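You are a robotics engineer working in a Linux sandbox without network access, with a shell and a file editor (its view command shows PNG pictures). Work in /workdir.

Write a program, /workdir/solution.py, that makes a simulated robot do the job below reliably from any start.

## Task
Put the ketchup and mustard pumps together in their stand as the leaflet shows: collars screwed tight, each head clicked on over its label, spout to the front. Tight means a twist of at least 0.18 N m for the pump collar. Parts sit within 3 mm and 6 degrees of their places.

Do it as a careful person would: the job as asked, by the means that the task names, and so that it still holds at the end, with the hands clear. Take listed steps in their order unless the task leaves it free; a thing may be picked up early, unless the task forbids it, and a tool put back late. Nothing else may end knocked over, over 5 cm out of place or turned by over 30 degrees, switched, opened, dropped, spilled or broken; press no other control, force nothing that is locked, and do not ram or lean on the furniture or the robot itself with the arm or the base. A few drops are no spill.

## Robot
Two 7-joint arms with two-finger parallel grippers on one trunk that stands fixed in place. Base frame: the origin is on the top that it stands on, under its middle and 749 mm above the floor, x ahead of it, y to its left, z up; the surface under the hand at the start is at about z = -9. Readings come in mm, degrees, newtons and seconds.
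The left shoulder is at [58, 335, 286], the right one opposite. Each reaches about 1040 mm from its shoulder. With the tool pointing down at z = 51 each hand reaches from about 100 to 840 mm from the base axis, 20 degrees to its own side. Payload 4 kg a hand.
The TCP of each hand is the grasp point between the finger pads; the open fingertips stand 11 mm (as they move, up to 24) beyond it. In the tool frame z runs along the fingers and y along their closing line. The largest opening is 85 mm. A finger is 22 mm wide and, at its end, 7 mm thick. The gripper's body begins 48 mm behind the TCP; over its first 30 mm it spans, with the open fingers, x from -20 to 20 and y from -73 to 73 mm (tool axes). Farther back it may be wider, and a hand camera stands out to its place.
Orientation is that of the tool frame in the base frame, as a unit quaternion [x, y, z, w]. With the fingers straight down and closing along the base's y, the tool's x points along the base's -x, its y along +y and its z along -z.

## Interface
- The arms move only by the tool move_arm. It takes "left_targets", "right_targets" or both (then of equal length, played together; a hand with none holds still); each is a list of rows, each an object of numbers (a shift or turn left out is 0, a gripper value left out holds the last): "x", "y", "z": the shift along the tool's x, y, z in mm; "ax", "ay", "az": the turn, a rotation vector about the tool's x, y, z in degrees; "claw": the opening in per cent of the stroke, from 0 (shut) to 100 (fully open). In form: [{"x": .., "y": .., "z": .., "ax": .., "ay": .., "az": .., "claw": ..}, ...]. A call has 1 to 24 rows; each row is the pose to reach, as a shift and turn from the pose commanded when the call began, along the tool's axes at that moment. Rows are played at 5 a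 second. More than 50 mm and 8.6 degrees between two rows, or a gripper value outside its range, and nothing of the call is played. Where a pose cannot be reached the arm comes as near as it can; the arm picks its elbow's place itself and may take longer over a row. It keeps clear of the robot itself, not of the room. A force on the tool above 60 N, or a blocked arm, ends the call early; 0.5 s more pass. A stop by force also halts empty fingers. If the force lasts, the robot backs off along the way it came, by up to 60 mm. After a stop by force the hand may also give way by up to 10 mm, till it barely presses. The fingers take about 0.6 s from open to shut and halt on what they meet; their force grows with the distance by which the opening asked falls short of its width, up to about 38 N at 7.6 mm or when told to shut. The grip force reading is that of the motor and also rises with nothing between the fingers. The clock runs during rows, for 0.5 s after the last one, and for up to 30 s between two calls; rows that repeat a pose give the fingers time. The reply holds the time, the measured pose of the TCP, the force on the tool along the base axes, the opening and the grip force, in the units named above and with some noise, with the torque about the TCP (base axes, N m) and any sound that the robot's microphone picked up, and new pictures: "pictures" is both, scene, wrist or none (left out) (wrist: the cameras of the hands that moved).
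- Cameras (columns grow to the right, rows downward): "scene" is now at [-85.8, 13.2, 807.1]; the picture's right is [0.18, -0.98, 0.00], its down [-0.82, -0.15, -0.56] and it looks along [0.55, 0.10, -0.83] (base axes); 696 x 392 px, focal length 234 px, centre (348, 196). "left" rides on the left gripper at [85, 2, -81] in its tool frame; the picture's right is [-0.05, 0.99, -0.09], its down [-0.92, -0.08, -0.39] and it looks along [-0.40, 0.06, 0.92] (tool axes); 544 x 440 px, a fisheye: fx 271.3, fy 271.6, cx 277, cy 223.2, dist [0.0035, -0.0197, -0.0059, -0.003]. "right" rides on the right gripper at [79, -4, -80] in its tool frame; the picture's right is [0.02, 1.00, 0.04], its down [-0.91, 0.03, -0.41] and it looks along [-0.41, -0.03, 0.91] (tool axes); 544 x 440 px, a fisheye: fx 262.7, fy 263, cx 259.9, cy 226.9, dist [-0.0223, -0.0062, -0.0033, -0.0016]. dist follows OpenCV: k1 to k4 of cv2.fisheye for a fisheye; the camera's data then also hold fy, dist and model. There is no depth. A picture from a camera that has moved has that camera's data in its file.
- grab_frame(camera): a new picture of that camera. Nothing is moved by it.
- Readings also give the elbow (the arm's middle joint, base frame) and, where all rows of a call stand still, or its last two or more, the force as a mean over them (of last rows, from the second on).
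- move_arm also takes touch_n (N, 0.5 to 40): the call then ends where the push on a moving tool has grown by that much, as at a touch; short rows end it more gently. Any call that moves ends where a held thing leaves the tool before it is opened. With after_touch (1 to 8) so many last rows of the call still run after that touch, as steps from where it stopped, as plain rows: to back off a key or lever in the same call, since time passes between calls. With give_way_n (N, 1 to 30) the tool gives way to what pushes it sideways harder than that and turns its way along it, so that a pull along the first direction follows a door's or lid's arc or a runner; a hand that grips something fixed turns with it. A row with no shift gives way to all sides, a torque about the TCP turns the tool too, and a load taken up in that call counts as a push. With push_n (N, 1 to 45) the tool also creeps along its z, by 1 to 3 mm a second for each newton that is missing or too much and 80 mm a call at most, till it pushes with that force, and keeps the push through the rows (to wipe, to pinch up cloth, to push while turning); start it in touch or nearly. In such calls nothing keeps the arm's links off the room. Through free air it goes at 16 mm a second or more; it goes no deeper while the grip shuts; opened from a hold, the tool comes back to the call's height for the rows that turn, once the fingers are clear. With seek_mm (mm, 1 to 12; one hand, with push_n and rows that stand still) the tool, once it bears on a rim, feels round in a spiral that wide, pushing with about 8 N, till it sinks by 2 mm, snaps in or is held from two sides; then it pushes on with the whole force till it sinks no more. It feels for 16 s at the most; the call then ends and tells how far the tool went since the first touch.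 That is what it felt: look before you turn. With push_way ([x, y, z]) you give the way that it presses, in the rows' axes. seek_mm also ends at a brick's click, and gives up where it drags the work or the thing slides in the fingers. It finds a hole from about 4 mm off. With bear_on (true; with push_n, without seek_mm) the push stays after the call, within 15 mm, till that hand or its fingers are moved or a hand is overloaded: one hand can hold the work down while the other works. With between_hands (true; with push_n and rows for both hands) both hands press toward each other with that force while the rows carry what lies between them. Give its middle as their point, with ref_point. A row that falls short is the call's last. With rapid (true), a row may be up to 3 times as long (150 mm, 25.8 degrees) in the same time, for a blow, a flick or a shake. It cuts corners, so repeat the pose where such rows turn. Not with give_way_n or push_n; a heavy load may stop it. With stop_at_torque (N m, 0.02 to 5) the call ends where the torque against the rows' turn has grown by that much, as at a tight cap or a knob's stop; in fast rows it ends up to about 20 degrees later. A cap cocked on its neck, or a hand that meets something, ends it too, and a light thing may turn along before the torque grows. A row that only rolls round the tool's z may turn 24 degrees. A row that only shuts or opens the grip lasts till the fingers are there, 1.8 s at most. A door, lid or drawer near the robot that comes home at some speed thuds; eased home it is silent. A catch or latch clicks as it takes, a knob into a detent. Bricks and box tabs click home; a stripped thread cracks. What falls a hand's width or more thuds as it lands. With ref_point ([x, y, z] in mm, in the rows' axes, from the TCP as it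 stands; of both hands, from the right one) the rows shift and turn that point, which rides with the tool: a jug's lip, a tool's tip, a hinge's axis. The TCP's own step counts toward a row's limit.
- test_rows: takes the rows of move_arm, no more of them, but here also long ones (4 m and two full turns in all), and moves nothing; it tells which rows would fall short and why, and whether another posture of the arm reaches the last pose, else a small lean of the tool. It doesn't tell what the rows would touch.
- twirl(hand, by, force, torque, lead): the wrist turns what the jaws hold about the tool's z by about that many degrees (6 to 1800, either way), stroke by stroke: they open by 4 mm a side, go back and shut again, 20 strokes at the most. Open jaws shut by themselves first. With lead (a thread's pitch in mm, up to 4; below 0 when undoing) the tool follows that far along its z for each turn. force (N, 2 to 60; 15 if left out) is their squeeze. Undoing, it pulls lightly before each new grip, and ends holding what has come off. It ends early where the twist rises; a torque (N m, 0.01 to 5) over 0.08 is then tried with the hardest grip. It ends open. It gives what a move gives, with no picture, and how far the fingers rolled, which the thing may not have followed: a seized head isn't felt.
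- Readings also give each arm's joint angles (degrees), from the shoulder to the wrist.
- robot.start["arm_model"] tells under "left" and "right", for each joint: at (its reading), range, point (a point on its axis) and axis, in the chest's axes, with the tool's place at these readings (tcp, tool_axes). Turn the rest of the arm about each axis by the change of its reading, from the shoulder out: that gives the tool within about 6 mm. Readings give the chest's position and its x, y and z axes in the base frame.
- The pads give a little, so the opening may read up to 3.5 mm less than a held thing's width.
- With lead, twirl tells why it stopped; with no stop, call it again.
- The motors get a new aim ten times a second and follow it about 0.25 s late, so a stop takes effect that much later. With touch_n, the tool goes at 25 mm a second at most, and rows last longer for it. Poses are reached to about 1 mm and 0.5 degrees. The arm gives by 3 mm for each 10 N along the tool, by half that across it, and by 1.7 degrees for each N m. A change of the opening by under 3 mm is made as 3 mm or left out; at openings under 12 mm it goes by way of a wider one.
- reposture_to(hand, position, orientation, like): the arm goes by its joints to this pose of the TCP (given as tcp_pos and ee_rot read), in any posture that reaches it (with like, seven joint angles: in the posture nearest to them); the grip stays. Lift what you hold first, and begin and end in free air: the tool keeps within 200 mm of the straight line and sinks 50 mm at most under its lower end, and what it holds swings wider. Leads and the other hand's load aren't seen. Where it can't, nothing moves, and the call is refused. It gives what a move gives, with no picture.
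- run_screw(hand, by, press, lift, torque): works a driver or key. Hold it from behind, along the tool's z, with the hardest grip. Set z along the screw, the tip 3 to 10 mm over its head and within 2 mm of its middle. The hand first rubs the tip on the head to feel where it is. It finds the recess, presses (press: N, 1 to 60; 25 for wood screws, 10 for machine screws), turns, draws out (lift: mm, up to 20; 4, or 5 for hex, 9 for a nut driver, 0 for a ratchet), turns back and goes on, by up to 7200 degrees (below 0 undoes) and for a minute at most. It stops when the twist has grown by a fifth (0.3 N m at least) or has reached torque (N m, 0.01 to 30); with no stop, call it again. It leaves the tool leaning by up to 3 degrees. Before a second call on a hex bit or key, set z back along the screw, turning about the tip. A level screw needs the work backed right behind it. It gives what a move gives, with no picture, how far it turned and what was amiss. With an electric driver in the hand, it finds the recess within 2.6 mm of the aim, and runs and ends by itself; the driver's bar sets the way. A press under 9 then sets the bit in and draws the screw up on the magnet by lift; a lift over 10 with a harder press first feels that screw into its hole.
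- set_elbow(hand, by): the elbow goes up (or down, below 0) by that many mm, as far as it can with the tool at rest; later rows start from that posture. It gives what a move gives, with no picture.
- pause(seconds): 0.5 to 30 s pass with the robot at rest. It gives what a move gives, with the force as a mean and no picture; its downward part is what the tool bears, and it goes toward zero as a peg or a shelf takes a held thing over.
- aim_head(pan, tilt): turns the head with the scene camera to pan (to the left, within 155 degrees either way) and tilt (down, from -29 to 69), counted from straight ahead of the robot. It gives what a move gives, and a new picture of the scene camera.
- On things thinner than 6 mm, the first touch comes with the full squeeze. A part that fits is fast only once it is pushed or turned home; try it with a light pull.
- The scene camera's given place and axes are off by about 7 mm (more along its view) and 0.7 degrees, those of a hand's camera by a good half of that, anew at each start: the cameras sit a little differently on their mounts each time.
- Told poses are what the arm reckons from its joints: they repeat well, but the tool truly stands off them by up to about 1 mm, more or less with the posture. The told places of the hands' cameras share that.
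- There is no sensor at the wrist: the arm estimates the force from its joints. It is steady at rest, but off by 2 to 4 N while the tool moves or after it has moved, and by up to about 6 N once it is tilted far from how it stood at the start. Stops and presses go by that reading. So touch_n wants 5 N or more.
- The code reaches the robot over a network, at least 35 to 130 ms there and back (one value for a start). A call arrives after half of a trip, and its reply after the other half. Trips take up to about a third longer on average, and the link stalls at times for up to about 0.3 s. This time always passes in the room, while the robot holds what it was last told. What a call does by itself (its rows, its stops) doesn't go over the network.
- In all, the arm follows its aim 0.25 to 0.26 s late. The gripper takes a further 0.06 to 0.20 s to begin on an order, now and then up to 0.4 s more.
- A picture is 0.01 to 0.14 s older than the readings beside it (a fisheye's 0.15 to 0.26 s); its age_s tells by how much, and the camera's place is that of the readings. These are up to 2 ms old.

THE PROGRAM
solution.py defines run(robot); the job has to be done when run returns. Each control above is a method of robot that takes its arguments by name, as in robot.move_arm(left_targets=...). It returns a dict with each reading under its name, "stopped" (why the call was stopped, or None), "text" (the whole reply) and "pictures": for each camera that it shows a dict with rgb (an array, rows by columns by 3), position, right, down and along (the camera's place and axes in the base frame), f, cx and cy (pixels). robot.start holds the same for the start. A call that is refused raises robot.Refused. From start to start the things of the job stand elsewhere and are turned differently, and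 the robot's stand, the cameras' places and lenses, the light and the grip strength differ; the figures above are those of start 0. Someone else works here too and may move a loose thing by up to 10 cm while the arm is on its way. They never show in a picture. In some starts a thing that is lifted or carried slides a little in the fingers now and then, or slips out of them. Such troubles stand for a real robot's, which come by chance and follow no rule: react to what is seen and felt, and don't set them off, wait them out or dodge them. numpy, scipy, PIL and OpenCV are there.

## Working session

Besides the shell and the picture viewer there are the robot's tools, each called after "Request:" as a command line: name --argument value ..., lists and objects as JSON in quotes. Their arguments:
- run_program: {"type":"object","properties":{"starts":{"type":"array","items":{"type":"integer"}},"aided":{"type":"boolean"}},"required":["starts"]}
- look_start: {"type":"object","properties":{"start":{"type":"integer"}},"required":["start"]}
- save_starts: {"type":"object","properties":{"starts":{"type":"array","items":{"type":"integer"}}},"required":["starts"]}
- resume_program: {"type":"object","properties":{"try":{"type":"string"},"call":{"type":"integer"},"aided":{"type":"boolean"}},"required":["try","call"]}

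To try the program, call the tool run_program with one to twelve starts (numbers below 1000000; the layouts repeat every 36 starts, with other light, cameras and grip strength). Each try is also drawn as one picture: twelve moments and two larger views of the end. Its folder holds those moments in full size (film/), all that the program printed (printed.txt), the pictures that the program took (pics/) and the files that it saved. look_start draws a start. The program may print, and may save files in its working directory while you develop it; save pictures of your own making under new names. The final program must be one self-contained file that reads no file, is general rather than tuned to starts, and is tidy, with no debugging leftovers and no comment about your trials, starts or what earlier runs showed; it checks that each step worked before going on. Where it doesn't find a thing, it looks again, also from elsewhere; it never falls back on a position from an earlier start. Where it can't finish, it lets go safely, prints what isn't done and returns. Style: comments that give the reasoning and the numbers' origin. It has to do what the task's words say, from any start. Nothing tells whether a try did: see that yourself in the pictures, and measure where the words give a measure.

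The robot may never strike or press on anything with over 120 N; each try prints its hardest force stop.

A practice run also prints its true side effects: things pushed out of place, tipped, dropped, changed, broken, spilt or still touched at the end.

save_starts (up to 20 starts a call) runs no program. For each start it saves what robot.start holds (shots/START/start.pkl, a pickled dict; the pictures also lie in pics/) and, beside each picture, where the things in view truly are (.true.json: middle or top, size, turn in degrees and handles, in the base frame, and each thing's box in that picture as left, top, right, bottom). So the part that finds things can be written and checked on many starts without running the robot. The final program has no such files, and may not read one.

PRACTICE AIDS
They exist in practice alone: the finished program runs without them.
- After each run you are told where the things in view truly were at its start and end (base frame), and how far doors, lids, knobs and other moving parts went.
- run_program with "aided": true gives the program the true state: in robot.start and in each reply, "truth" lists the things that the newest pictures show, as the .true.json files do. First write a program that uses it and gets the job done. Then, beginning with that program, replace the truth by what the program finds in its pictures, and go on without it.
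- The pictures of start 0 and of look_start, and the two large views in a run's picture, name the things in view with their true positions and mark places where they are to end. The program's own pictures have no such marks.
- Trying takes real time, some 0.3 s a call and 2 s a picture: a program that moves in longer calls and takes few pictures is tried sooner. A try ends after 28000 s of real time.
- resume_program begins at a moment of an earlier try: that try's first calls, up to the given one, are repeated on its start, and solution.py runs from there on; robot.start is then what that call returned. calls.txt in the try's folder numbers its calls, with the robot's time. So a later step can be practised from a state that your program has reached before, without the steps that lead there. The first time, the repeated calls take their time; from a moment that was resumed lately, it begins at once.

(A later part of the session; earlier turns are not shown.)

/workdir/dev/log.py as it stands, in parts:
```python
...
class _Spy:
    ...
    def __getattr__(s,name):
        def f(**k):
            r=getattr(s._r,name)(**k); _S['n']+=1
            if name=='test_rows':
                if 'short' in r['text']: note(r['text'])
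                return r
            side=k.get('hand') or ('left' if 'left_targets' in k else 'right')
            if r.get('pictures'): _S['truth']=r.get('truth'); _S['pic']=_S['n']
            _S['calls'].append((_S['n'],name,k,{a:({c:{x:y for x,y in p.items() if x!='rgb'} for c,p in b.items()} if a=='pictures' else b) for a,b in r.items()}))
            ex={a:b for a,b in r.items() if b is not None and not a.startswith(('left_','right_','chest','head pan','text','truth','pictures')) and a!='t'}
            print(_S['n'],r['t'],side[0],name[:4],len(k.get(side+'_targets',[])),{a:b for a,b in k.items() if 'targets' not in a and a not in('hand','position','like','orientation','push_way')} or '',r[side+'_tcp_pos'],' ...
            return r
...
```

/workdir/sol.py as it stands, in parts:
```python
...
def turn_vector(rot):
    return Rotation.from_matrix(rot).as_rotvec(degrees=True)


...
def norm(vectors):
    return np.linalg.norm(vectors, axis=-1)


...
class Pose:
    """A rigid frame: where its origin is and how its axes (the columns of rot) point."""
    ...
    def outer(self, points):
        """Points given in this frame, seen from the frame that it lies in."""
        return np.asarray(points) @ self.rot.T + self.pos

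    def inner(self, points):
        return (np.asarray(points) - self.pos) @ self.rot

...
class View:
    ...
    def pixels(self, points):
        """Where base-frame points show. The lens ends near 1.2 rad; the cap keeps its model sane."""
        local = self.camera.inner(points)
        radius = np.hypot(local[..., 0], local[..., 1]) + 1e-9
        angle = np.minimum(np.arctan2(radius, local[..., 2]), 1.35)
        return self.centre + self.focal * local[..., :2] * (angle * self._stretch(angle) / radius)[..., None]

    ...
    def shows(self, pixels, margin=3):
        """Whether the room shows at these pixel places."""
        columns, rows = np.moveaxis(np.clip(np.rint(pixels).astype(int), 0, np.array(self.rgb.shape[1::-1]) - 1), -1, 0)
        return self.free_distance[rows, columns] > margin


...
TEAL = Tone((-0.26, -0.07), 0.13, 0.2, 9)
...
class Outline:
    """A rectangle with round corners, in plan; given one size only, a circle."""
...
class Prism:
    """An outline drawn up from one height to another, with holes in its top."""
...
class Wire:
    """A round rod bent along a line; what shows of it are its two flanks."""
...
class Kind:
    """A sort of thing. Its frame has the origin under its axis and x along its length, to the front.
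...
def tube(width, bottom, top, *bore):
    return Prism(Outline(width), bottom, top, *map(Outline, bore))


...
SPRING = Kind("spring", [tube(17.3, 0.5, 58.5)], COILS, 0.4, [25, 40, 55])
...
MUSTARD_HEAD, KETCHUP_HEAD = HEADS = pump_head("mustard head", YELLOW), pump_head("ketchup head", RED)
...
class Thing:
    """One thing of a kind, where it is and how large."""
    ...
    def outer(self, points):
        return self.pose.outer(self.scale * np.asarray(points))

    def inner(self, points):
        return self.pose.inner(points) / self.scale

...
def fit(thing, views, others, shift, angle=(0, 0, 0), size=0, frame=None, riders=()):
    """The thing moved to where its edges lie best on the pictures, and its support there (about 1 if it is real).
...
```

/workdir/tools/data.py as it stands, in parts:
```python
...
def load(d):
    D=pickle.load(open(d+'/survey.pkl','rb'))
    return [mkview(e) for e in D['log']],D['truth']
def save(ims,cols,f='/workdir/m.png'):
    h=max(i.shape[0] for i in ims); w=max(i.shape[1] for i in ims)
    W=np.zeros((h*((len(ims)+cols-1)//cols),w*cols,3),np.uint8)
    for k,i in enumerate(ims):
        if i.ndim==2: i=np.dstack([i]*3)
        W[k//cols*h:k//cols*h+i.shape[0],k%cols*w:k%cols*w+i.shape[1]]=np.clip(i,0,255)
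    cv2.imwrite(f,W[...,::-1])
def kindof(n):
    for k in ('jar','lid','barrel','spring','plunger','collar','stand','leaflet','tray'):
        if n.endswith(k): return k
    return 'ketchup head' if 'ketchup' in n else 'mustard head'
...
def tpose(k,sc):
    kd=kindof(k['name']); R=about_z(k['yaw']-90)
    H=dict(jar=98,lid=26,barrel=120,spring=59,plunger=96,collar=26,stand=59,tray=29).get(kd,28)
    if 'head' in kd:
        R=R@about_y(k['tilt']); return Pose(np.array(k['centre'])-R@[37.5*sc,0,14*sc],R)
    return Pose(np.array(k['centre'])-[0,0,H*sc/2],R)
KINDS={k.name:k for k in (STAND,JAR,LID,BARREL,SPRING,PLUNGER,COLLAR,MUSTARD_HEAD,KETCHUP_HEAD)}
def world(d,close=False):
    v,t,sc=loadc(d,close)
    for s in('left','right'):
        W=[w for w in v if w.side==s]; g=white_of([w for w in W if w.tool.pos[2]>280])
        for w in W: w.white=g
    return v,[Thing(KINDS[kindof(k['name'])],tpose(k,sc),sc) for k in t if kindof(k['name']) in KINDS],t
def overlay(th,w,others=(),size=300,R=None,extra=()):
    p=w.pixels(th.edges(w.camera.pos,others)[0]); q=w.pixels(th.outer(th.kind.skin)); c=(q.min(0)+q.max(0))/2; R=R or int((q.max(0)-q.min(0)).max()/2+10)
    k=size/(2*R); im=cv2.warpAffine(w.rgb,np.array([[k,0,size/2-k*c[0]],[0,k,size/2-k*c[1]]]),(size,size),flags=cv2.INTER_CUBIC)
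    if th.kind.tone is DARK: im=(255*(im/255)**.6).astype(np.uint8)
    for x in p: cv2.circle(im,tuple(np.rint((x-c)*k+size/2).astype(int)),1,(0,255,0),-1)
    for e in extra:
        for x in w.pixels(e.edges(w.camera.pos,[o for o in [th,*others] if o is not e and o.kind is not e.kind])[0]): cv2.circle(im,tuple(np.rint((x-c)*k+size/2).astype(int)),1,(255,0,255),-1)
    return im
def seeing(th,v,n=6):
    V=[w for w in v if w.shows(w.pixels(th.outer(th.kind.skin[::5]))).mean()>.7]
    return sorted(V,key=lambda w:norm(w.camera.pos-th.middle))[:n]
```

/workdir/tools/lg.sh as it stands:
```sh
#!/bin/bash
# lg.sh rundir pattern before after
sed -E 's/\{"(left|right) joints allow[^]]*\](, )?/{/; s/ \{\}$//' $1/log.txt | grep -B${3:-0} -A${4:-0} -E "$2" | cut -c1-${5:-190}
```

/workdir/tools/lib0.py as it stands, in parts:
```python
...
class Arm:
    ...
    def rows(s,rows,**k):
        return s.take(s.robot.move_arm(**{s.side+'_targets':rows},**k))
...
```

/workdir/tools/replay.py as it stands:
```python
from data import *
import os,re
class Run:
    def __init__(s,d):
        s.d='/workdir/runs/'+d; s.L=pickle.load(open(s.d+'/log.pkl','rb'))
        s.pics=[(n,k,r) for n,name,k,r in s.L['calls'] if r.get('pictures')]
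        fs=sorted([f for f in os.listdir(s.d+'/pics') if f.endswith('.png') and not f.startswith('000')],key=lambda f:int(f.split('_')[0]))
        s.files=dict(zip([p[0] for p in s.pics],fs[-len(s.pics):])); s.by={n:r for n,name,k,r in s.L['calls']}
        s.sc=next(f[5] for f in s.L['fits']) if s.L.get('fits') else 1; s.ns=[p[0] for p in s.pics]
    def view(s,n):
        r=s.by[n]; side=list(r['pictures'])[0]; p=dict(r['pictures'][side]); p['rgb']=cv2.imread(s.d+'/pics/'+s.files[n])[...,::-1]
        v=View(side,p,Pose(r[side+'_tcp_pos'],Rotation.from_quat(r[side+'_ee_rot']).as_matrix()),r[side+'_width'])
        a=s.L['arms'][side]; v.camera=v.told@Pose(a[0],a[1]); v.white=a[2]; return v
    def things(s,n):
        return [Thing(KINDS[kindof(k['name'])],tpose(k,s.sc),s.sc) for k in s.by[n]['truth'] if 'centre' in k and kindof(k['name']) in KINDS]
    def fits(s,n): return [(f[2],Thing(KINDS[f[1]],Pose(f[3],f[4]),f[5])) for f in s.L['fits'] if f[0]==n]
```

Request:
run_program --starts '[0,4,5,7]' --aided true

```text
start 0: the program ran to its end; ended at 489 s after 406 calls; force stops 0; side effects: sp spring1 is still touched; picture: runs/015_start0/film.png
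truly, at the start (base frame, mm): sauce jar middle [663.0, -295.0, 44.0], turned -62.0 degrees; pump lid middle [625.0, -213.0, 8.0], turned 126.0 degrees; pump barrel middle [576.0, -136.0, 51.0], turned 50.0 degrees; pump spring middle [668.0, -69.0, 20.0], turned 55.0 degrees; pump plunger middle [711.0, -176.0, 43.0], turned 6.0 degrees; sauce jar middle [197.0, 253.0, 44.0], turned -59.0 degrees; pump lid middle [254.0, 167.0, 8.0], turned -146.0 degrees; pump barrel middle [352.0, 208.0, 55.0], turned 151.0 degrees; pump spring middle [370.0, 97.0, 20.0], turned -87.0 degrees; pump plunger middle [317.0, 261.0, 43.0], turned 44.0 degrees; pump collar middle [782.0, -188.0, 8.0], turned 124.0 degrees; ketchup pump head middle [782.0, -240.0, 13.0], turned 118.0 degrees; pump collar middle [349.0, 294.0, 8.0], turned -40.0 degrees; mustard pump head middle [302.0, 331.0, 13.0], turned 124.0 degrees; sauce pump leaflet middle [435.0, -430.0, 123.0], turned 116.0 degrees; mustard pump tray middle [284.0, 239.0, 5.0], turned 124.0 degrees
truly, at the end (base frame, mm): sauce jar middle [453.0, 12.0, 47.0], turned -47.0 degrees; pump lid middle [520.0, -62.0, 102.0], turned 133.0 degrees; pump barrel middle [520.0, -62.0, 67.0], turned 65.0 degrees; pump spring middle [668.0, -69.0, 20.0], turned 55.0 degrees; pump plunger middle [711.0, -176.0, 43.0], turned 6.0 degrees; sauce jar middle [520.0, -61.0, 47.0], turned -47.0 degrees; pump lid middle [453.0, 12.0, 102.0], turned 133.0 degrees; pump barrel middle [453.0, 12.0, 67.0], turned 134.0 degrees; pump spring middle [519.0, -62.0, 172.0], turned -102.0 degrees; pump plunger middle [316.0, 261.0, 43.0], turned 44.0 degrees; pump collar middle [782.0, -188.0, 8.0], turned 124.0 degrees; ketchup pump head middle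 [782.0, -240.0, 13.0], turned 118.0 degrees; pump collar middle [349.0, 294.0, 8.0], turned -40.0 degrees; mustard pump head middle [301.0, 331.0, 13.0], turned 123.0 degrees; sauce pump stand middle [486.0, -24.0, 20.0], turned 133.0 degrees; ketchup pump tray middle [692.0, -212.0, 5.0], turned 118.0 degrees
Setback: the spring stops 38 mm over its seat
EXC Trouble('still holding')

start 4: the program ran to its end; ended at 877 s after 625 calls; force stops 0; side effects: sp head1 is still touched; picture: runs/015_start4/film.png
truly, at the start (base frame, mm): sauce jar middle [486.0, -229.0, 42.0], turned 118.0 degrees; pump lid middle [430.0, -130.0, 7.0], turned 117.0 degrees; pump barrel middle [472.0, 17.0, 48.0], turned -124.0 degrees; pump spring middle [381.0, 14.0, 19.0], turned 122.0 degrees; pump plunger middle [521.0, -110.0, 41.0], turned -166.0 degrees; sauce jar middle [474.0, 483.0, 42.0], turned -92.0 degrees; pump lid middle [471.0, 408.0, 7.0], turned -91.0 degrees; pump barrel middle [499.0, 604.0, 48.0], turned -99.0 degrees; pump spring middle [651.0, 307.0, 19.0], turned -61.0 degrees; pump plunger middle [572.0, 448.0, 41.0], turned 47.0 degrees; pump collar middle [593.0, -88.0, 7.0], turned -51.0 degrees; ketchup pump head middle [588.0, -238.0, 6.0], turned 161.0 degrees; pump collar middle [639.0, 461.0, 7.0], turned -20.0 degrees; mustard pump head middle [598.0, 511.0, 12.0], turned 89.0 degrees; mustard pump tray middle [534.0, 449.0, 5.0], turned 89.0 degrees; sauce pump leaflet middle [184.0, -29.0, 119.0], turned 85.0 degrees
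truly, at the end (base frame, mm): sauce jar middle [469.0, 129.0, 45.0], turned 88.0 degrees; pump lid middle [469.0, 129.0, 97.0], turned 89.0 degrees; pump plunger middle [475.0, 223.0, 128.0], turned -136.0 degrees; sauce jar middle [474.0, 223.0, 45.0], turned -92.0 degrees; pump lid middle [474.0, 223.0, 97.0], turned -92.0 degrees; pump plunger middle [468.0, 129.0, 113.0], turned 18.0 degrees; pump collar middle [474.0, 223.0, 112.0], turned 83.0 degrees; ketchup pump head middle [588.0, -238.0, 6.0], turned 161.0 degrees; pump collar middle [469.0, 129.0, 112.0], turned 7.0 degrees; mustard pump head middle [513.0, 221.0, 181.0], turned 87.0 degrees; sauce pump stand middle [471.0, 176.0, 19.0], turned 87.0 degrees; mustard pump tray middle [534.0, 449.0, 5.0], turned 89.0 degrees; sauce pump leaflet middle [184.0, -29.0, 119.0], turned 85.0 degrees; ketchup pump tray middle [506.0, -150.0, 5.0], turned 117.0 degrees
Setback: the stand is not where it should be
EXC Trouble('still holding')

start 5: the program ran to its end; ended at 925 s after 642 calls; force stops 0; side effects: sp head1 is still touched; picture: runs/015_start5/film.png
truly, at the start (base frame, mm): sauce jar middle [682.0, -306.0, 50.0], turned 118.0 degrees; pump lid middle [593.0, -238.0, 13.0], turned -52.0 degrees; pump barrel middle [482.0, -236.0, 57.0], turned 37.0 degrees; pump spring middle [314.0, 172.0, 30.0], turned -64.0 degrees; pump plunger middle [692.0, -225.0, 49.0], turned -96.0 degrees; sauce jar middle [204.0, 138.0, 50.0], turned -24.0 degrees; pump lid middle [275.0, 69.0, 13.0], turned -46.0 degrees; pump barrel middle [179.0, 314.0, 57.0], turned -152.0 degrees; pump spring middle [75.0, 145.0, 26.0], turned 18.0 degrees; pump plunger middle [785.0, -187.0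, 49.0], turned 92.0 degrees; pump collar middle [751.0, -158.0, 13.0], turned 112.0 degrees; ketchup pump head middle [849.0, -280.0, 10.0], turned -4.0 degrees; pump collar middle [363.0, 194.0, 13.0], turned -61.0 degrees; mustard pump head middle [289.0, 240.0, 18.0], turned 132.0 degrees; sauce pump stand middle [416.0, -77.0, 26.0], turned 139.0 degrees; sauce pump leaflet middle [380.0, -459.0, 125.0], turned 150.0 degrees
truly, at the end (base frame, mm): sauce jar middle [453.0, -110.0, 53.0], turned 140.0 degrees; pump lid middle [453.0, -110.0, 109.0], turned -40.0 degrees; pump plunger middle [377.0, -44.0, 143.0], turned -73.0 degrees; sauce jar middle [379.0, -44.0, 53.0], turned -40.0 degrees; pump lid middle [378.0, -44.0, 109.0], turned -40.0 degrees; pump plunger middle [453.0, -111.0, 126.0], turned 112.0 degrees; pump collar middle [453.0, -110.0, 124.0], turned -91.0 degrees; ketchup pump head middle [849.0, -280.0, 10.0], turned -4.0 degrees; pump collar middle [378.0, -44.0, 124.0], turned 33.0 degrees; mustard pump head middle [402.0, -16.0, 198.0], turned 138.0 degrees; sauce pump stand middle [416.0, -77.0, 26.0], turned 139.0 degrees; mustard pump tray middle [284.0, 144.0, 11.0], turned 132.0 degrees; ketchup pump tray middle [675.0, -234.0, 11.0], turned 140.0 degrees; sauce pump leaflet middle [380.0, -459.0, 125.0], turned 150.0 degrees
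Setback: the stand is not where it should be
EXC Trouble('still holding')

start 7: the program ran to its end; ended at 917 s after 634 calls; force stops 0; side effects: sp head1 is still touched; picture: runs/015_start7/film.png
truly, at the start (base frame, mm): sauce jar middle [650.0, -267.0, 44.0], turned -54.0 degrees; pump lid middle [605.0, -199.0, 10.0], turned -42.0 degrees; pump barrel middle [656.0, -124.0, 54.0], turned -24.0 degrees; pump spring middle [697.0, -192.0, 26.0], turned 91.0 degrees; pump plunger middle [670.0, -87.0, 43.0], turned 28.0 degrees; sauce jar middle [197.0, 148.0, 44.0], turned -46.0 degrees; pump lid middle [363.0, 54.0, 6.0], turned -38.0 degrees; pump barrel middle [242.0, 56.0, 54.0], turned 17.0 degrees; pump spring middle [213.0, 324.0, 22.0], turned -35.0 degrees; pump plunger middle [313.0, 186.0, 43.0], turned -78.0 degrees; pump collar middle [749.0, -134.0, 10.0], turned -109.0 degrees; ketchup pump head middle [841.0, -281.0, 7.0], turned -9.0 degrees; pump collar middle [306.0, 235.0, 10.0], turned -22.0 degrees; mustard pump head middle [263.0, 254.0, 15.0], turned 136.0 degrees; sauce pump stand middle [444.0, -65.0, 22.0], turned 139.0 degrees; mustard pump tray middle [265.0, 166.0, 7.0], turned 136.0 degrees
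truly, at the end (base frame, mm): sauce jar middle [408.0, -33.0, 47.0], turned -41.0 degrees; pump lid middle [478.0, -95.0, 99.0], turned -40.0 degrees; pump barrel middle [478.0, -95.0, 66.0], turned -10.0 degrees; pump plunger middle [478.0, -95.0, 115.0], turned 50.0 degrees; sauce jar middle [478.0, -95.0, 47.0], turned -41.0 degrees; pump lid middle [407.0, -33.0, 99.0], turned -41.0 degrees; pump barrel middle [407.0, -33.0, 66.0], turned 35.0 degrees; pump plunger middle [406.0, -33.0, 131.0], turned -89.0 degrees; pump collar middle [407.0, -33.0, 113.0], turned -90.0 degrees; ketchup pump head middle [841.0, -281.0, 7.0], turned -9.0 degrees; pump collar middle [478.0, -95.0, 113.0], turned -96.0 degrees; mustard pump head middle [429.0, -6.0, 183.0], turned 139.0 degrees; sauce pump stand middle [444.0, -65.0, 22.0], turned 139.0 degrees; mustard pump tray middle [265.0, 166.0, 7.0], turned 136.0 degrees; ketchup pump tray middle [667.0, -194.0, 7.0], turned 131.0 degrees
Setback: the stand is not where it should be
EXC Trouble('still holding')
```

```bash
cd /workdir && sed -i 's/str(ex)\[:150\] if ex else/str({a:str(b).replace("stopped in ","").replace("the force on the tool","F")[:70] for a,b in ex.items()}) if ex else/; s/if b is not None and not a.startswith(/if b is not None and "joints allow" not in a and not a.startswith(/' dev/log.py; tools/lg.sh runs/015_start5 'SETBACK' 15 0 130; tools/lg.sh runs/015_start7 'set in must' 6 0 130;  tools/lg.sh runs/015_start0 'set in spring|spring held' 0 0 130 | grep -v '^--'; python3 - <<'E' | head -20
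import pickle
for s in (4,5,7):
    L=pickle.load(open(f'/workdir/runs/015_start{s}/log.pkl','rb'))
    print(s,[(n,r['heard']) for n,name,k,r in L['calls'] if r.get('heard')])
E
```

```text
631 913.4 r move 1 {'pictures': 'wrist'} [379.9, -42.0, 220.6] w 35.5 F [-2.2, -2.2, -0.6]
    mustard head held 0.78/0.79 foot moved [-0.3 -0.4 0.1] err [-0.7 -1.1 2.1] yaw -0.1 tilt 0.0/3
    stand x13 0.67 moved [-0.5 1.1 0. ] err [-0.5 -0.2 1.7] yaw -0.8 tilt 0.0/0
    jar x6 0.48 moved [ 1.2 -0.2 0. ] err [-1.8 1.6 0.5] yaw -0.5 tilt 0.0/0
    plunger x1 0.18 moved [ 0.4 -0.4 0. ] err [ -2.8 -0.7 -15.9] yaw -0.0 tilt 0.0/1
633 915.3 r move 3  [376.4, -43.1, 214.1] w 35.5 F [-1.0, -0.9, -1.3]
634 917.2 r move 7 {'touch_n': 8} [376.2, -43.4, 204.5] w 35.5 F [-1.2, 0.5, 0.0]
635 918.9 r move 11 {'touch_n': 8} [377.2, -42.6, 204.4] w 35.5 F [-2.7, 0.5, -1.0] {'stopped': "stopped in row 5 (right hand): th
636 920.4 r move 11 {'touch_n': 8} [376.9, -43.0, 204.2] w 35.5 F [-1.9, -0.1, -1.6] {'stopped': "stopped in row 5 (right hand): t
    set in mustard head (-1.6, 0) short 10.3 let_go 0.0
638 921.6 r move 3  [376.5, -43.2, 221.2] w 35.5 F [-2.2, -2.5, -1.1]
640 922.8 r move 3  [376.7, -43.2, 221.1] w 35.5 F [-1.4, -2.6, -0.4]
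641 923.6 r move 1 {'pictures': 'wrist'} [376.6, -43.2, 221.1] w 35.5 F [-1.5, -2.7, -0.6]
    mustard head held 0.79/0.81 foot moved [ 0.3 -0. -0.1] err [-0.6 -0.3 2.7] yaw 0.3 tilt 0.2/3
    stand x13 0.44 moved [-2.1 1.6 0. ] err [-2.7 1.4 1.7] yaw -1.1 tilt 0.0/0
    SETBACK the stand is not where it should be
    jar x6 1.06 moved [ 0.1 -0.2 0. ] err [-0.9 1.4 1. ] yaw 0.3 tilt 0.0/0
    plunger x1 0.45 moved [0. 0.1 0. ] err [-0.9 0.7 0.8] yaw -0.0 tilt 0.0/0
595 877.2 r move 3  [409.2, -31.1, 197.4] w 33.1 F [-0.4, 0.3, 1.1]
596 879.4 r move 7 {'touch_n': 8} [409.6, -30.8, 190.8] w 33.1 F [1.2, -0.2, 5.6]
597 881.1 r move 12 {'touch_n': 8} [409.6, -31.1, 189.7] w 33.1 F [0.4, -1.0, 1.9] {'stopped': "stopped in row 6 (right hand): the
598 882.6 r move 11 {'touch_n': 8} [409.9, -31.0, 189.8] w 33.1 F [0.4, -0.9, 2.3] {'stopped': "stopped in row 5 (right hand): the
    set in mustard head (0, 0) short 10.9 let_go 0.0
--
    jar x6 0.79 moved [ 0.1 -0.1 0. ] err [-1.2 1.6 1. ] yaw 0.4 tilt 0.0/0
    plunger x1 0.46 moved [ 0.4 -0.3 0. ] err [ -0.9 0.7 -13.2] yaw -0.0 tilt 0.0/0
605 887.4 r move 3  [408.9, -30.8, 198.8] w 33.1 F [0.6, 0.5, 1.4]
606 889.3 r move 7 {'touch_n': 8} [408.5, -31.0, 189.8] w 33.1 F [0.3, 1.0, 5.5]
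607 891.0 r move 11 {'touch_n': 8} [409.2, -30.2, 189.8] w 33.1 F [-0.3, 0.9, 1.7] {'stopped': "stopped in row 5 (right hand): the
608 892.6 r move 11 {'touch_n': 8} [408.2, -30.8, 189.9] w 33.1 F [-0.3, 0.9, 1.2] {'stopped': "stopped in row 5 (right hand): the
    set in mustard head (0, 0) short 10.7 let_go 0.0
--
    jar x6 0.65 moved [ 0.1 -0.2 0. ] err [-1.7 1.9 1. ] yaw 0.2 tilt 0.0/0
    plunger x1 0.29 moved [-0.2 0.1 0. ] err [ -2. 1.5 -14.2] yaw -0.0 tilt 0.0/1
615 897.6 r move 3  [410.1, -29.3, 198.9] w 33.1 F [-0.4, 1.0, 0.6]
616 899.5 r move 7 {'touch_n': 8} [409.4, -29.5, 190.2] w 33.1 F [-0.7, 0.8, 5.1]
617 901.2 r move 11 {'touch_n': 8} [409.7, -29.5, 189.7] w 33.1 F [-0.7, 1.3, 1.6] {'stopped': "stopped in row 6 (right hand): the
618 902.7 r move 11 {'touch_n': 8} [409.6, -29.2, 189.7] w 33.1 F [-0.4, 1.0, 1.6] {'stopped': "stopped in row 5 (right hand): the
    set in mustard head (1.6, 0) short 10.3 let_go 0.0
--
    jar x6 0.63 moved [ 0.7 -0.1 0. ] err [-2.9 2.7 1. ] yaw -0.2 tilt 0.0/0
    plunger x1 0.00 moved [-0. 0. 0.] err [ -2.6 1. -14.2] yaw -0.0 tilt 0.0/1
625 907.7 r move 3  [405.4, -30.7, 199.0] w 33.1 F [1.2, -0.1, 1.5]
626 909.7 r move 7 {'touch_n': 8} [406.2, -30.5, 190.4] w 33.1 F [0.9, -0.1, 3.9]
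627 911.3 r move 11 {'touch_n': 8} [406.3, -30.2, 189.8] w 33.1 F [1.0, 0.1, 1.3] {'stopped': "stopped in row 5 (right hand): the 
628 912.9 r move 11 {'touch_n': 8} [406.0, -30.6, 189.9] w 33.1 F [1.8, 0.5, 1.7] {'stopped': "stopped in row 5 (right hand): the 
    set in mustard head (-1.6, 0) short 10.5 let_go 0.0
    spring held 1.05/1.21 foot moved [-6.2 -0.3 1.4] err [-2.5 1.5 -3. ] yaw -0.0 tilt 7.6/0
    spring held 0.97/1.12 foot moved [-3.1 0.2 1.1] err [-2.6 1.3 -5.4] yaw -0.0 tilt 3.4/7
    set in spring (0, 0) short 39.6 let_go 71.0
    spring held 1.14/1.20 foot moved [0.4 0.2 0.1] err [-2.9 1.3 -5.3] yaw -0.0 tilt 0.1/11
    set in spring (0, 0) short 39.3 let_go 70.9
    spring held 1.20/1.18 foot moved [-0.3 -0.1 -0. ] err [-2.9 2. -5.2] yaw -0.0 tilt 0.5/11
    set in spring (1.6, 0) short 39.5 let_go 71.0
    spring held 1.15/1.19 foot moved [ 0.4 -0.1 0.1] err [-2.5 1.8 -4.8] yaw -0.0 tilt 0.3/11
    set in spring (-1.6, 0) short 39.2 let_go 70.9
    spring held 1.13/1.22 foot moved [-0. 0.4 -0. ] err [-3. 1.2 -5.2] yaw -0.0 tilt 0.2/11
    set in spring (0, 1.6) short 39.8 let_go 70.9
    spring held 1.12/1.12 foot moved [-0.3 -0.5 -0.2] err [-3. 1.8 -5.4] yaw -0.0 tilt 0.4/11
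    set in spring (0, -1.6) short 39.6 let_go 71.0
    spring held 1.12/1.14 foot moved [ 0. 0. -0.2] err [-2.8 1.4 -4.4] yaw -0.0 tilt 0.2/11
    set in spring (3.2, 0) short 39.9 let_go 71.2
    spring held 1.16/1.13 foot moved [0.3 0.2 0.2] err [-2.4 1.2 -5.5] yaw -0.0 tilt 0.1/11
    set in spring (-3.2, 0) short 38.3 let_go 71.1
4 []
5 []
7 []
```

```bash
cd /workdir/tools && cat > slides.py <<'E'
from replay import *
for d in sorted(sum([glob.glob('/workdir/runs/'+a+'_*') for a in sys.argv[1:]],[])):
    L=pickle.load(open(d+'/log.pkl','rb')); ref=None; out=[]; picks=0
    for n,name,k,r in L['calls']:
        side=k.get('hand') or ('left' if 'left_targets' in k else 'right'); rows=k.get(side+'_targets',[{}])
        tool=Pose(r[side+'_tcp_pos'],Rotation.from_quat(r[side+'_ee_rot']).as_matrix()); T=[t for t in r.get('truth') or [] if 'centre' in t and kindof(t['name']) in KINDS]
        if rows[-1].get('claw')==0 and T:
            t=min(T,key=lambda t:norm((t['centre']-tool.pos)*[1,1,.3])-25*('head' in t['name'])); ref=(t['name'],tool.inner(t['centre']),tool.pos[2],r['t']); picks+=1
        elif rows[-1].get('claw') or 'touch_n' in k: ref=None
        elif ref:
            C=[t for t in T if t['name']==ref[0]]
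            if 'left the tool' in str(r['stopped']): out.append(f"{n} {ref[0]} OUT h={tool.pos[2]-ref[2]:.0f}"); ref=None; continue
            if not C: continue
            t=min(C,key=lambda t:norm(tool.inner(t['centre'])-ref[1])); e=tool.inner(t['centre'])-ref[1]
            if norm(e)>1.9: out.append(f"{n} {ref[0]} {e.round(1)} tilt {t['tilt']} h={tool.pos[2]-ref[2]:.0f}"); ref=(ref[0],ref[1]+e,*ref[2:])
    print(d.split('/')[-1],picks,out[:6])
E
python3 slides.py 012 014 015 | head -20; python3 - <<'E'
from replay import *
ims=[]
for d,kind in (('015_start0',SPRING),('015_start4',SPRING),('015_start5',SPRING),('015_start7',MUSTARD_HEAD)):
    R=Run(d); N=[n for n in R.ns if any(l.startswith('held') and t.kind is kind for l,t in R.fits(n))]
    for n in (N[0],N[2]):
        v=R.view(n); h=R.fits(n)[0][1]; t=min([t for t in R.things(n) if t.kind is kind],key=lambda t:norm(t.middle-h.middle))
        ims.append(overlay(t,v,size=380))
save(ims,4)
E
```

```text
012_start1 12 []
012_start13 0 []
012_start2 11 []
012_start5 13 []
014_start0 2 []
014_start13 7 ['110 sauce jar [-0.5 -0.1  4.3] tilt 0 h=114', '184 pump lid OUT h=37', '283 pump barrel [ 1.7  6.6 20.6] tilt 4 h=32', '285 pump barrel OUT h=34']
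014_start2 11 []
014_start3 11 ['155 sauce jar [-1.9 -0.4  0.9] tilt 0 h=116']
014_start4 4 []
014_start5 11 []
014_start6 11 []
014_start7 8 []
015_start0 7 []
015_start4 13 []
015_start5 13 []
015_start7 13 ['106 sauce jar [0.1 0.2 2. ] tilt 0 h=139']
```

View /workdir/m.png

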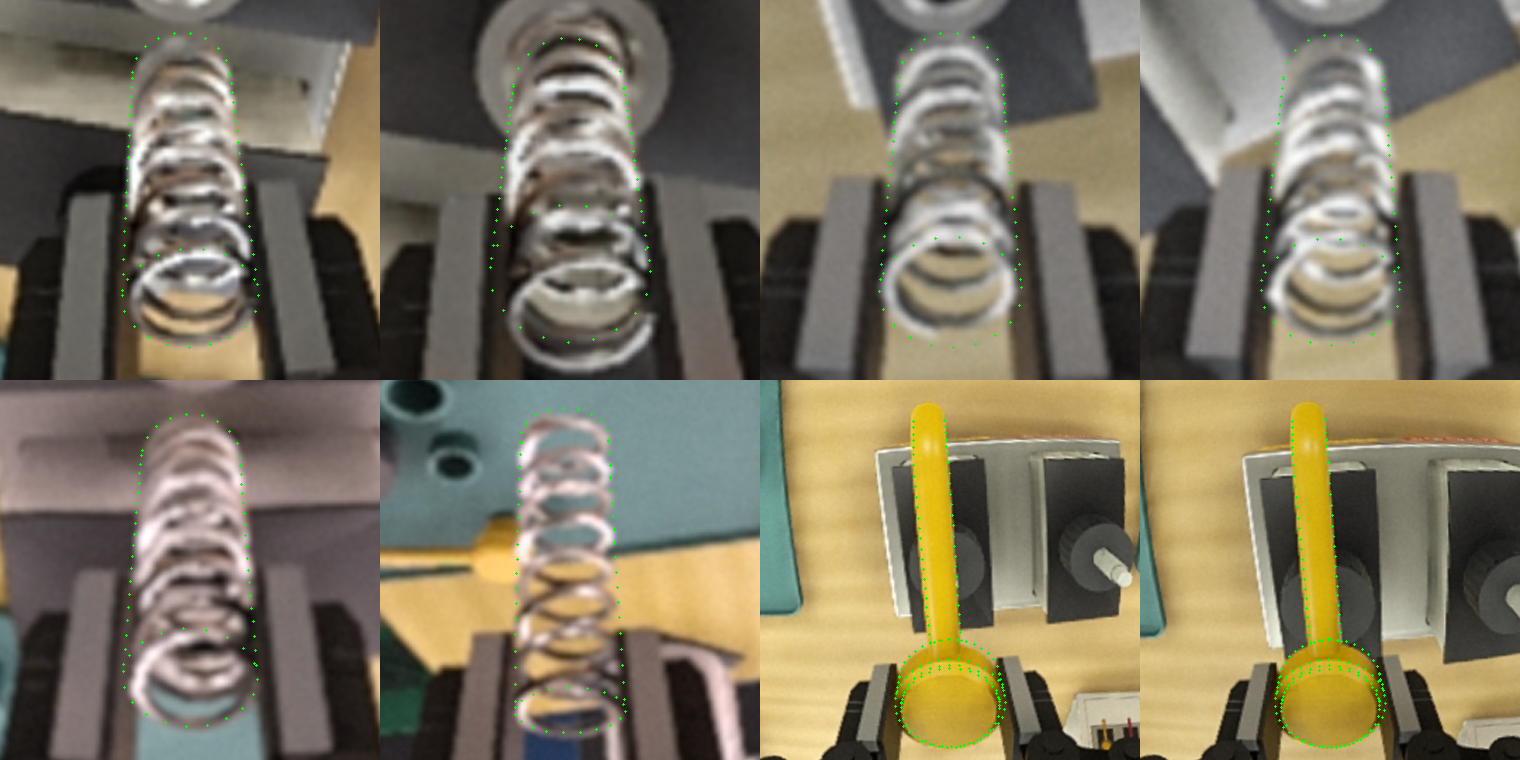

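```bash
cd /workdir/tools
python3 - <<'E' | head -40
from replay import *
cases=[]
for d in ('012_start5','015_start4','015_start5','015_start7'):
    R=Run(d)
    for n in R.ns:
        v=R.view(n)
        for t in R.things(n):
            if t.kind in HEADS and norm(t.middle-v.camera.pos)<260 and v.shows(v.pixels(t.outer(t.kind.skin))).mean()>.8: cases.append((t,v,[o for o in R.things(n) if norm(o.middle-t.middle)>5],norm(t.middle-v.tool.pos)<25))
print(len(cases),sum(c[3] for c in cases))
def ev(z,th,puck=(12,25.5,27.5,31),tip=(76,88,6)):
    o=[]
    for t,v,oth,held in cases:
        k=Kind('h',[tube(23.5,0,puck[0]),tube(35,puck[0],puck[1]),tube(puck[3],puck[1],puck[2])],t.kind.tone,.45,[20],360,wires=[Wire([(18,0,z),(tip[0],0,z),(tip[1],0,tip[2])],th)])
        a=Thing(k,t.pose,t.scale)
        f,s=fit(a,[v],oth,(1,1,.7),(0,.3,.7)); g,s2=fit(a,[v],oth,(1,1,2),(0,3,.7))
        o.append((held,s,(turn_vector(t.pose.rot.T@g.pose.rot))[1],g.pose.pos[2]-t.pose.pos[2]))
    o=np.array(o); print(z,th,puck,tip,'free',o[o[:,0]==0,1:].mean(0),'held',o[o[:,0]==1,1:].mean(0),o[o[:,0]==1,2:].std(0))
for z in (18,19,20):
    for th in (9.5,10,10.5): ev(z,th)
E
```

```text
55 23
18 9.5 (12, 25.5, 27.5, 31) (76, 88, 6) free [ 1.   -0.62  0.51] held [ 0.75 -4.37 -0.24] [1.03 1.1 ]
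18 10 (12, 25.5, 27.5, 31) (76, 88, 6) free [1.01 0.65 0.27] held [ 0.85 -1.03 -0.58] [1.66 1.43]
18 10.5 (12, 25.5, 27.5, 31) (76, 88, 6) free [ 0.96  1.3  -0.05] held [ 0.83  1.89 -1.  ] [0.89 1.17]
19 9.5 (12, 25.5, 27.5, 31) (76, 88, 6) free [ 1.   -0.25  0.47] held [ 0.77 -3.42 -0.32] [1.16 1.1 ]
19 10 (12, 25.5, 27.5, 31) (76, 88, 6) free [1.   0.99 0.27] held [ 0.85 -0.26 -0.58] [1.75 1.41]
19 10.5 (12, 25.5, 27.5, 31) (76, 88, 6) free [ 0.95  1.54 -0.09] held [ 0.81  2.26 -1.1 ] [0.34 1.11]
20 9.5 (12, 25.5, 27.5, 31) (76, 88, 6) free [0.99 0.24 0.57] held [ 0.79 -3.26 -0.47] [0.95 1.07]
20 10 (12, 25.5, 27.5, 31) (76, 88, 6) free [0.99 1.14 0.2 ] held [ 0.85  0.1  -0.73] [1.75 1.38]
20 10.5 (12, 25.5, 27.5, 31) (76, 88, 6) free [ 0.94  1.75 -0.11] held [ 0.77  2.6  -1.17] [0.69 1.19]
```

```bash
cd /workdir/tools && python3 - <<'E' | head -40
from data import *
W=[world('/workdir/runs/'+d) for d in ('011_start72','011_start80','011_start88')]
cases=[]
for v,T,t in W:
    for k in t:
        if 'tray' in k['name']: cases.append((tpose(k,T[0].scale),T[0].scale,v,T)); print(k['size'],round(T[0].scale,3),end=' ')
print()
def ev(L,Wd,r,h,wall,show=False):
    K=Kind('tray',[Prism(Outline(L,Wd,r),1,h,Outline(L-2*wall,Wd-2*wall,max(r-wall,1)))],TEAL,.5,[h],180); o=[]; ims=[]
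    for p,sc,v,T in cases:
        th=Thing(K,p,sc); V=seeing(th,v); f,s=fit(th,V,T,(.5,.5,.5),(0,0,.5)); o.append(s)
        if show: ims.append(overlay(f,V[0],T,size=500))
    print(L,Wd,r,h,wall,np.round(o,2))
    if show: save(ims[:3],3)
ev(275,216,10,8,3,True); ev(216,275,10,8,3)
for h in (6,7,10,12): ev(275,216,10,h,3)
for w in (2,4,5): ev(275,216,10,8,w)
ev(273,214,10,8,3)
E
```

```text
[216.0, 275.0, 29.0] 1.001 [216.0, 275.0, 29.0] 1.001 [210.0, 267.0, 28.0] 0.97 [210.0, 267.0, 28.0] 0.97 [212.0, 269.0, 28.0] 0.979 [212.0, 269.0, 28.0] 0.979 
275 216 10 8 3 [0.97 1.03 0.95 0.9  0.8  0.81]
216 275 10 8 3 [0.15 0.06 0.07 0.08 0.08 0.13]
275 216 10 6 3 [0.97 1.06 0.96 0.91 0.8  0.83]
275 216 10 7 3 [0.97 1.05 0.96 0.91 0.8  0.81]
275 216 10 10 3 [0.96 1.   0.95 0.87 0.78 0.77]
275 216 10 12 3 [0.93 0.98 0.9  0.85 0.77 0.76]
275 216 10 8 2 [0.93 0.94 0.89 0.89 0.8  0.78]
275 216 10 8 4 [1.06 1.13 1.06 0.97 0.85 0.89]
275 216 10 8 5 [1.1  1.18 1.12 1.04 0.88 0.93]
273 214 10 8 3 [1.03 1.17 1.01 0.99 0.82 0.88]
```

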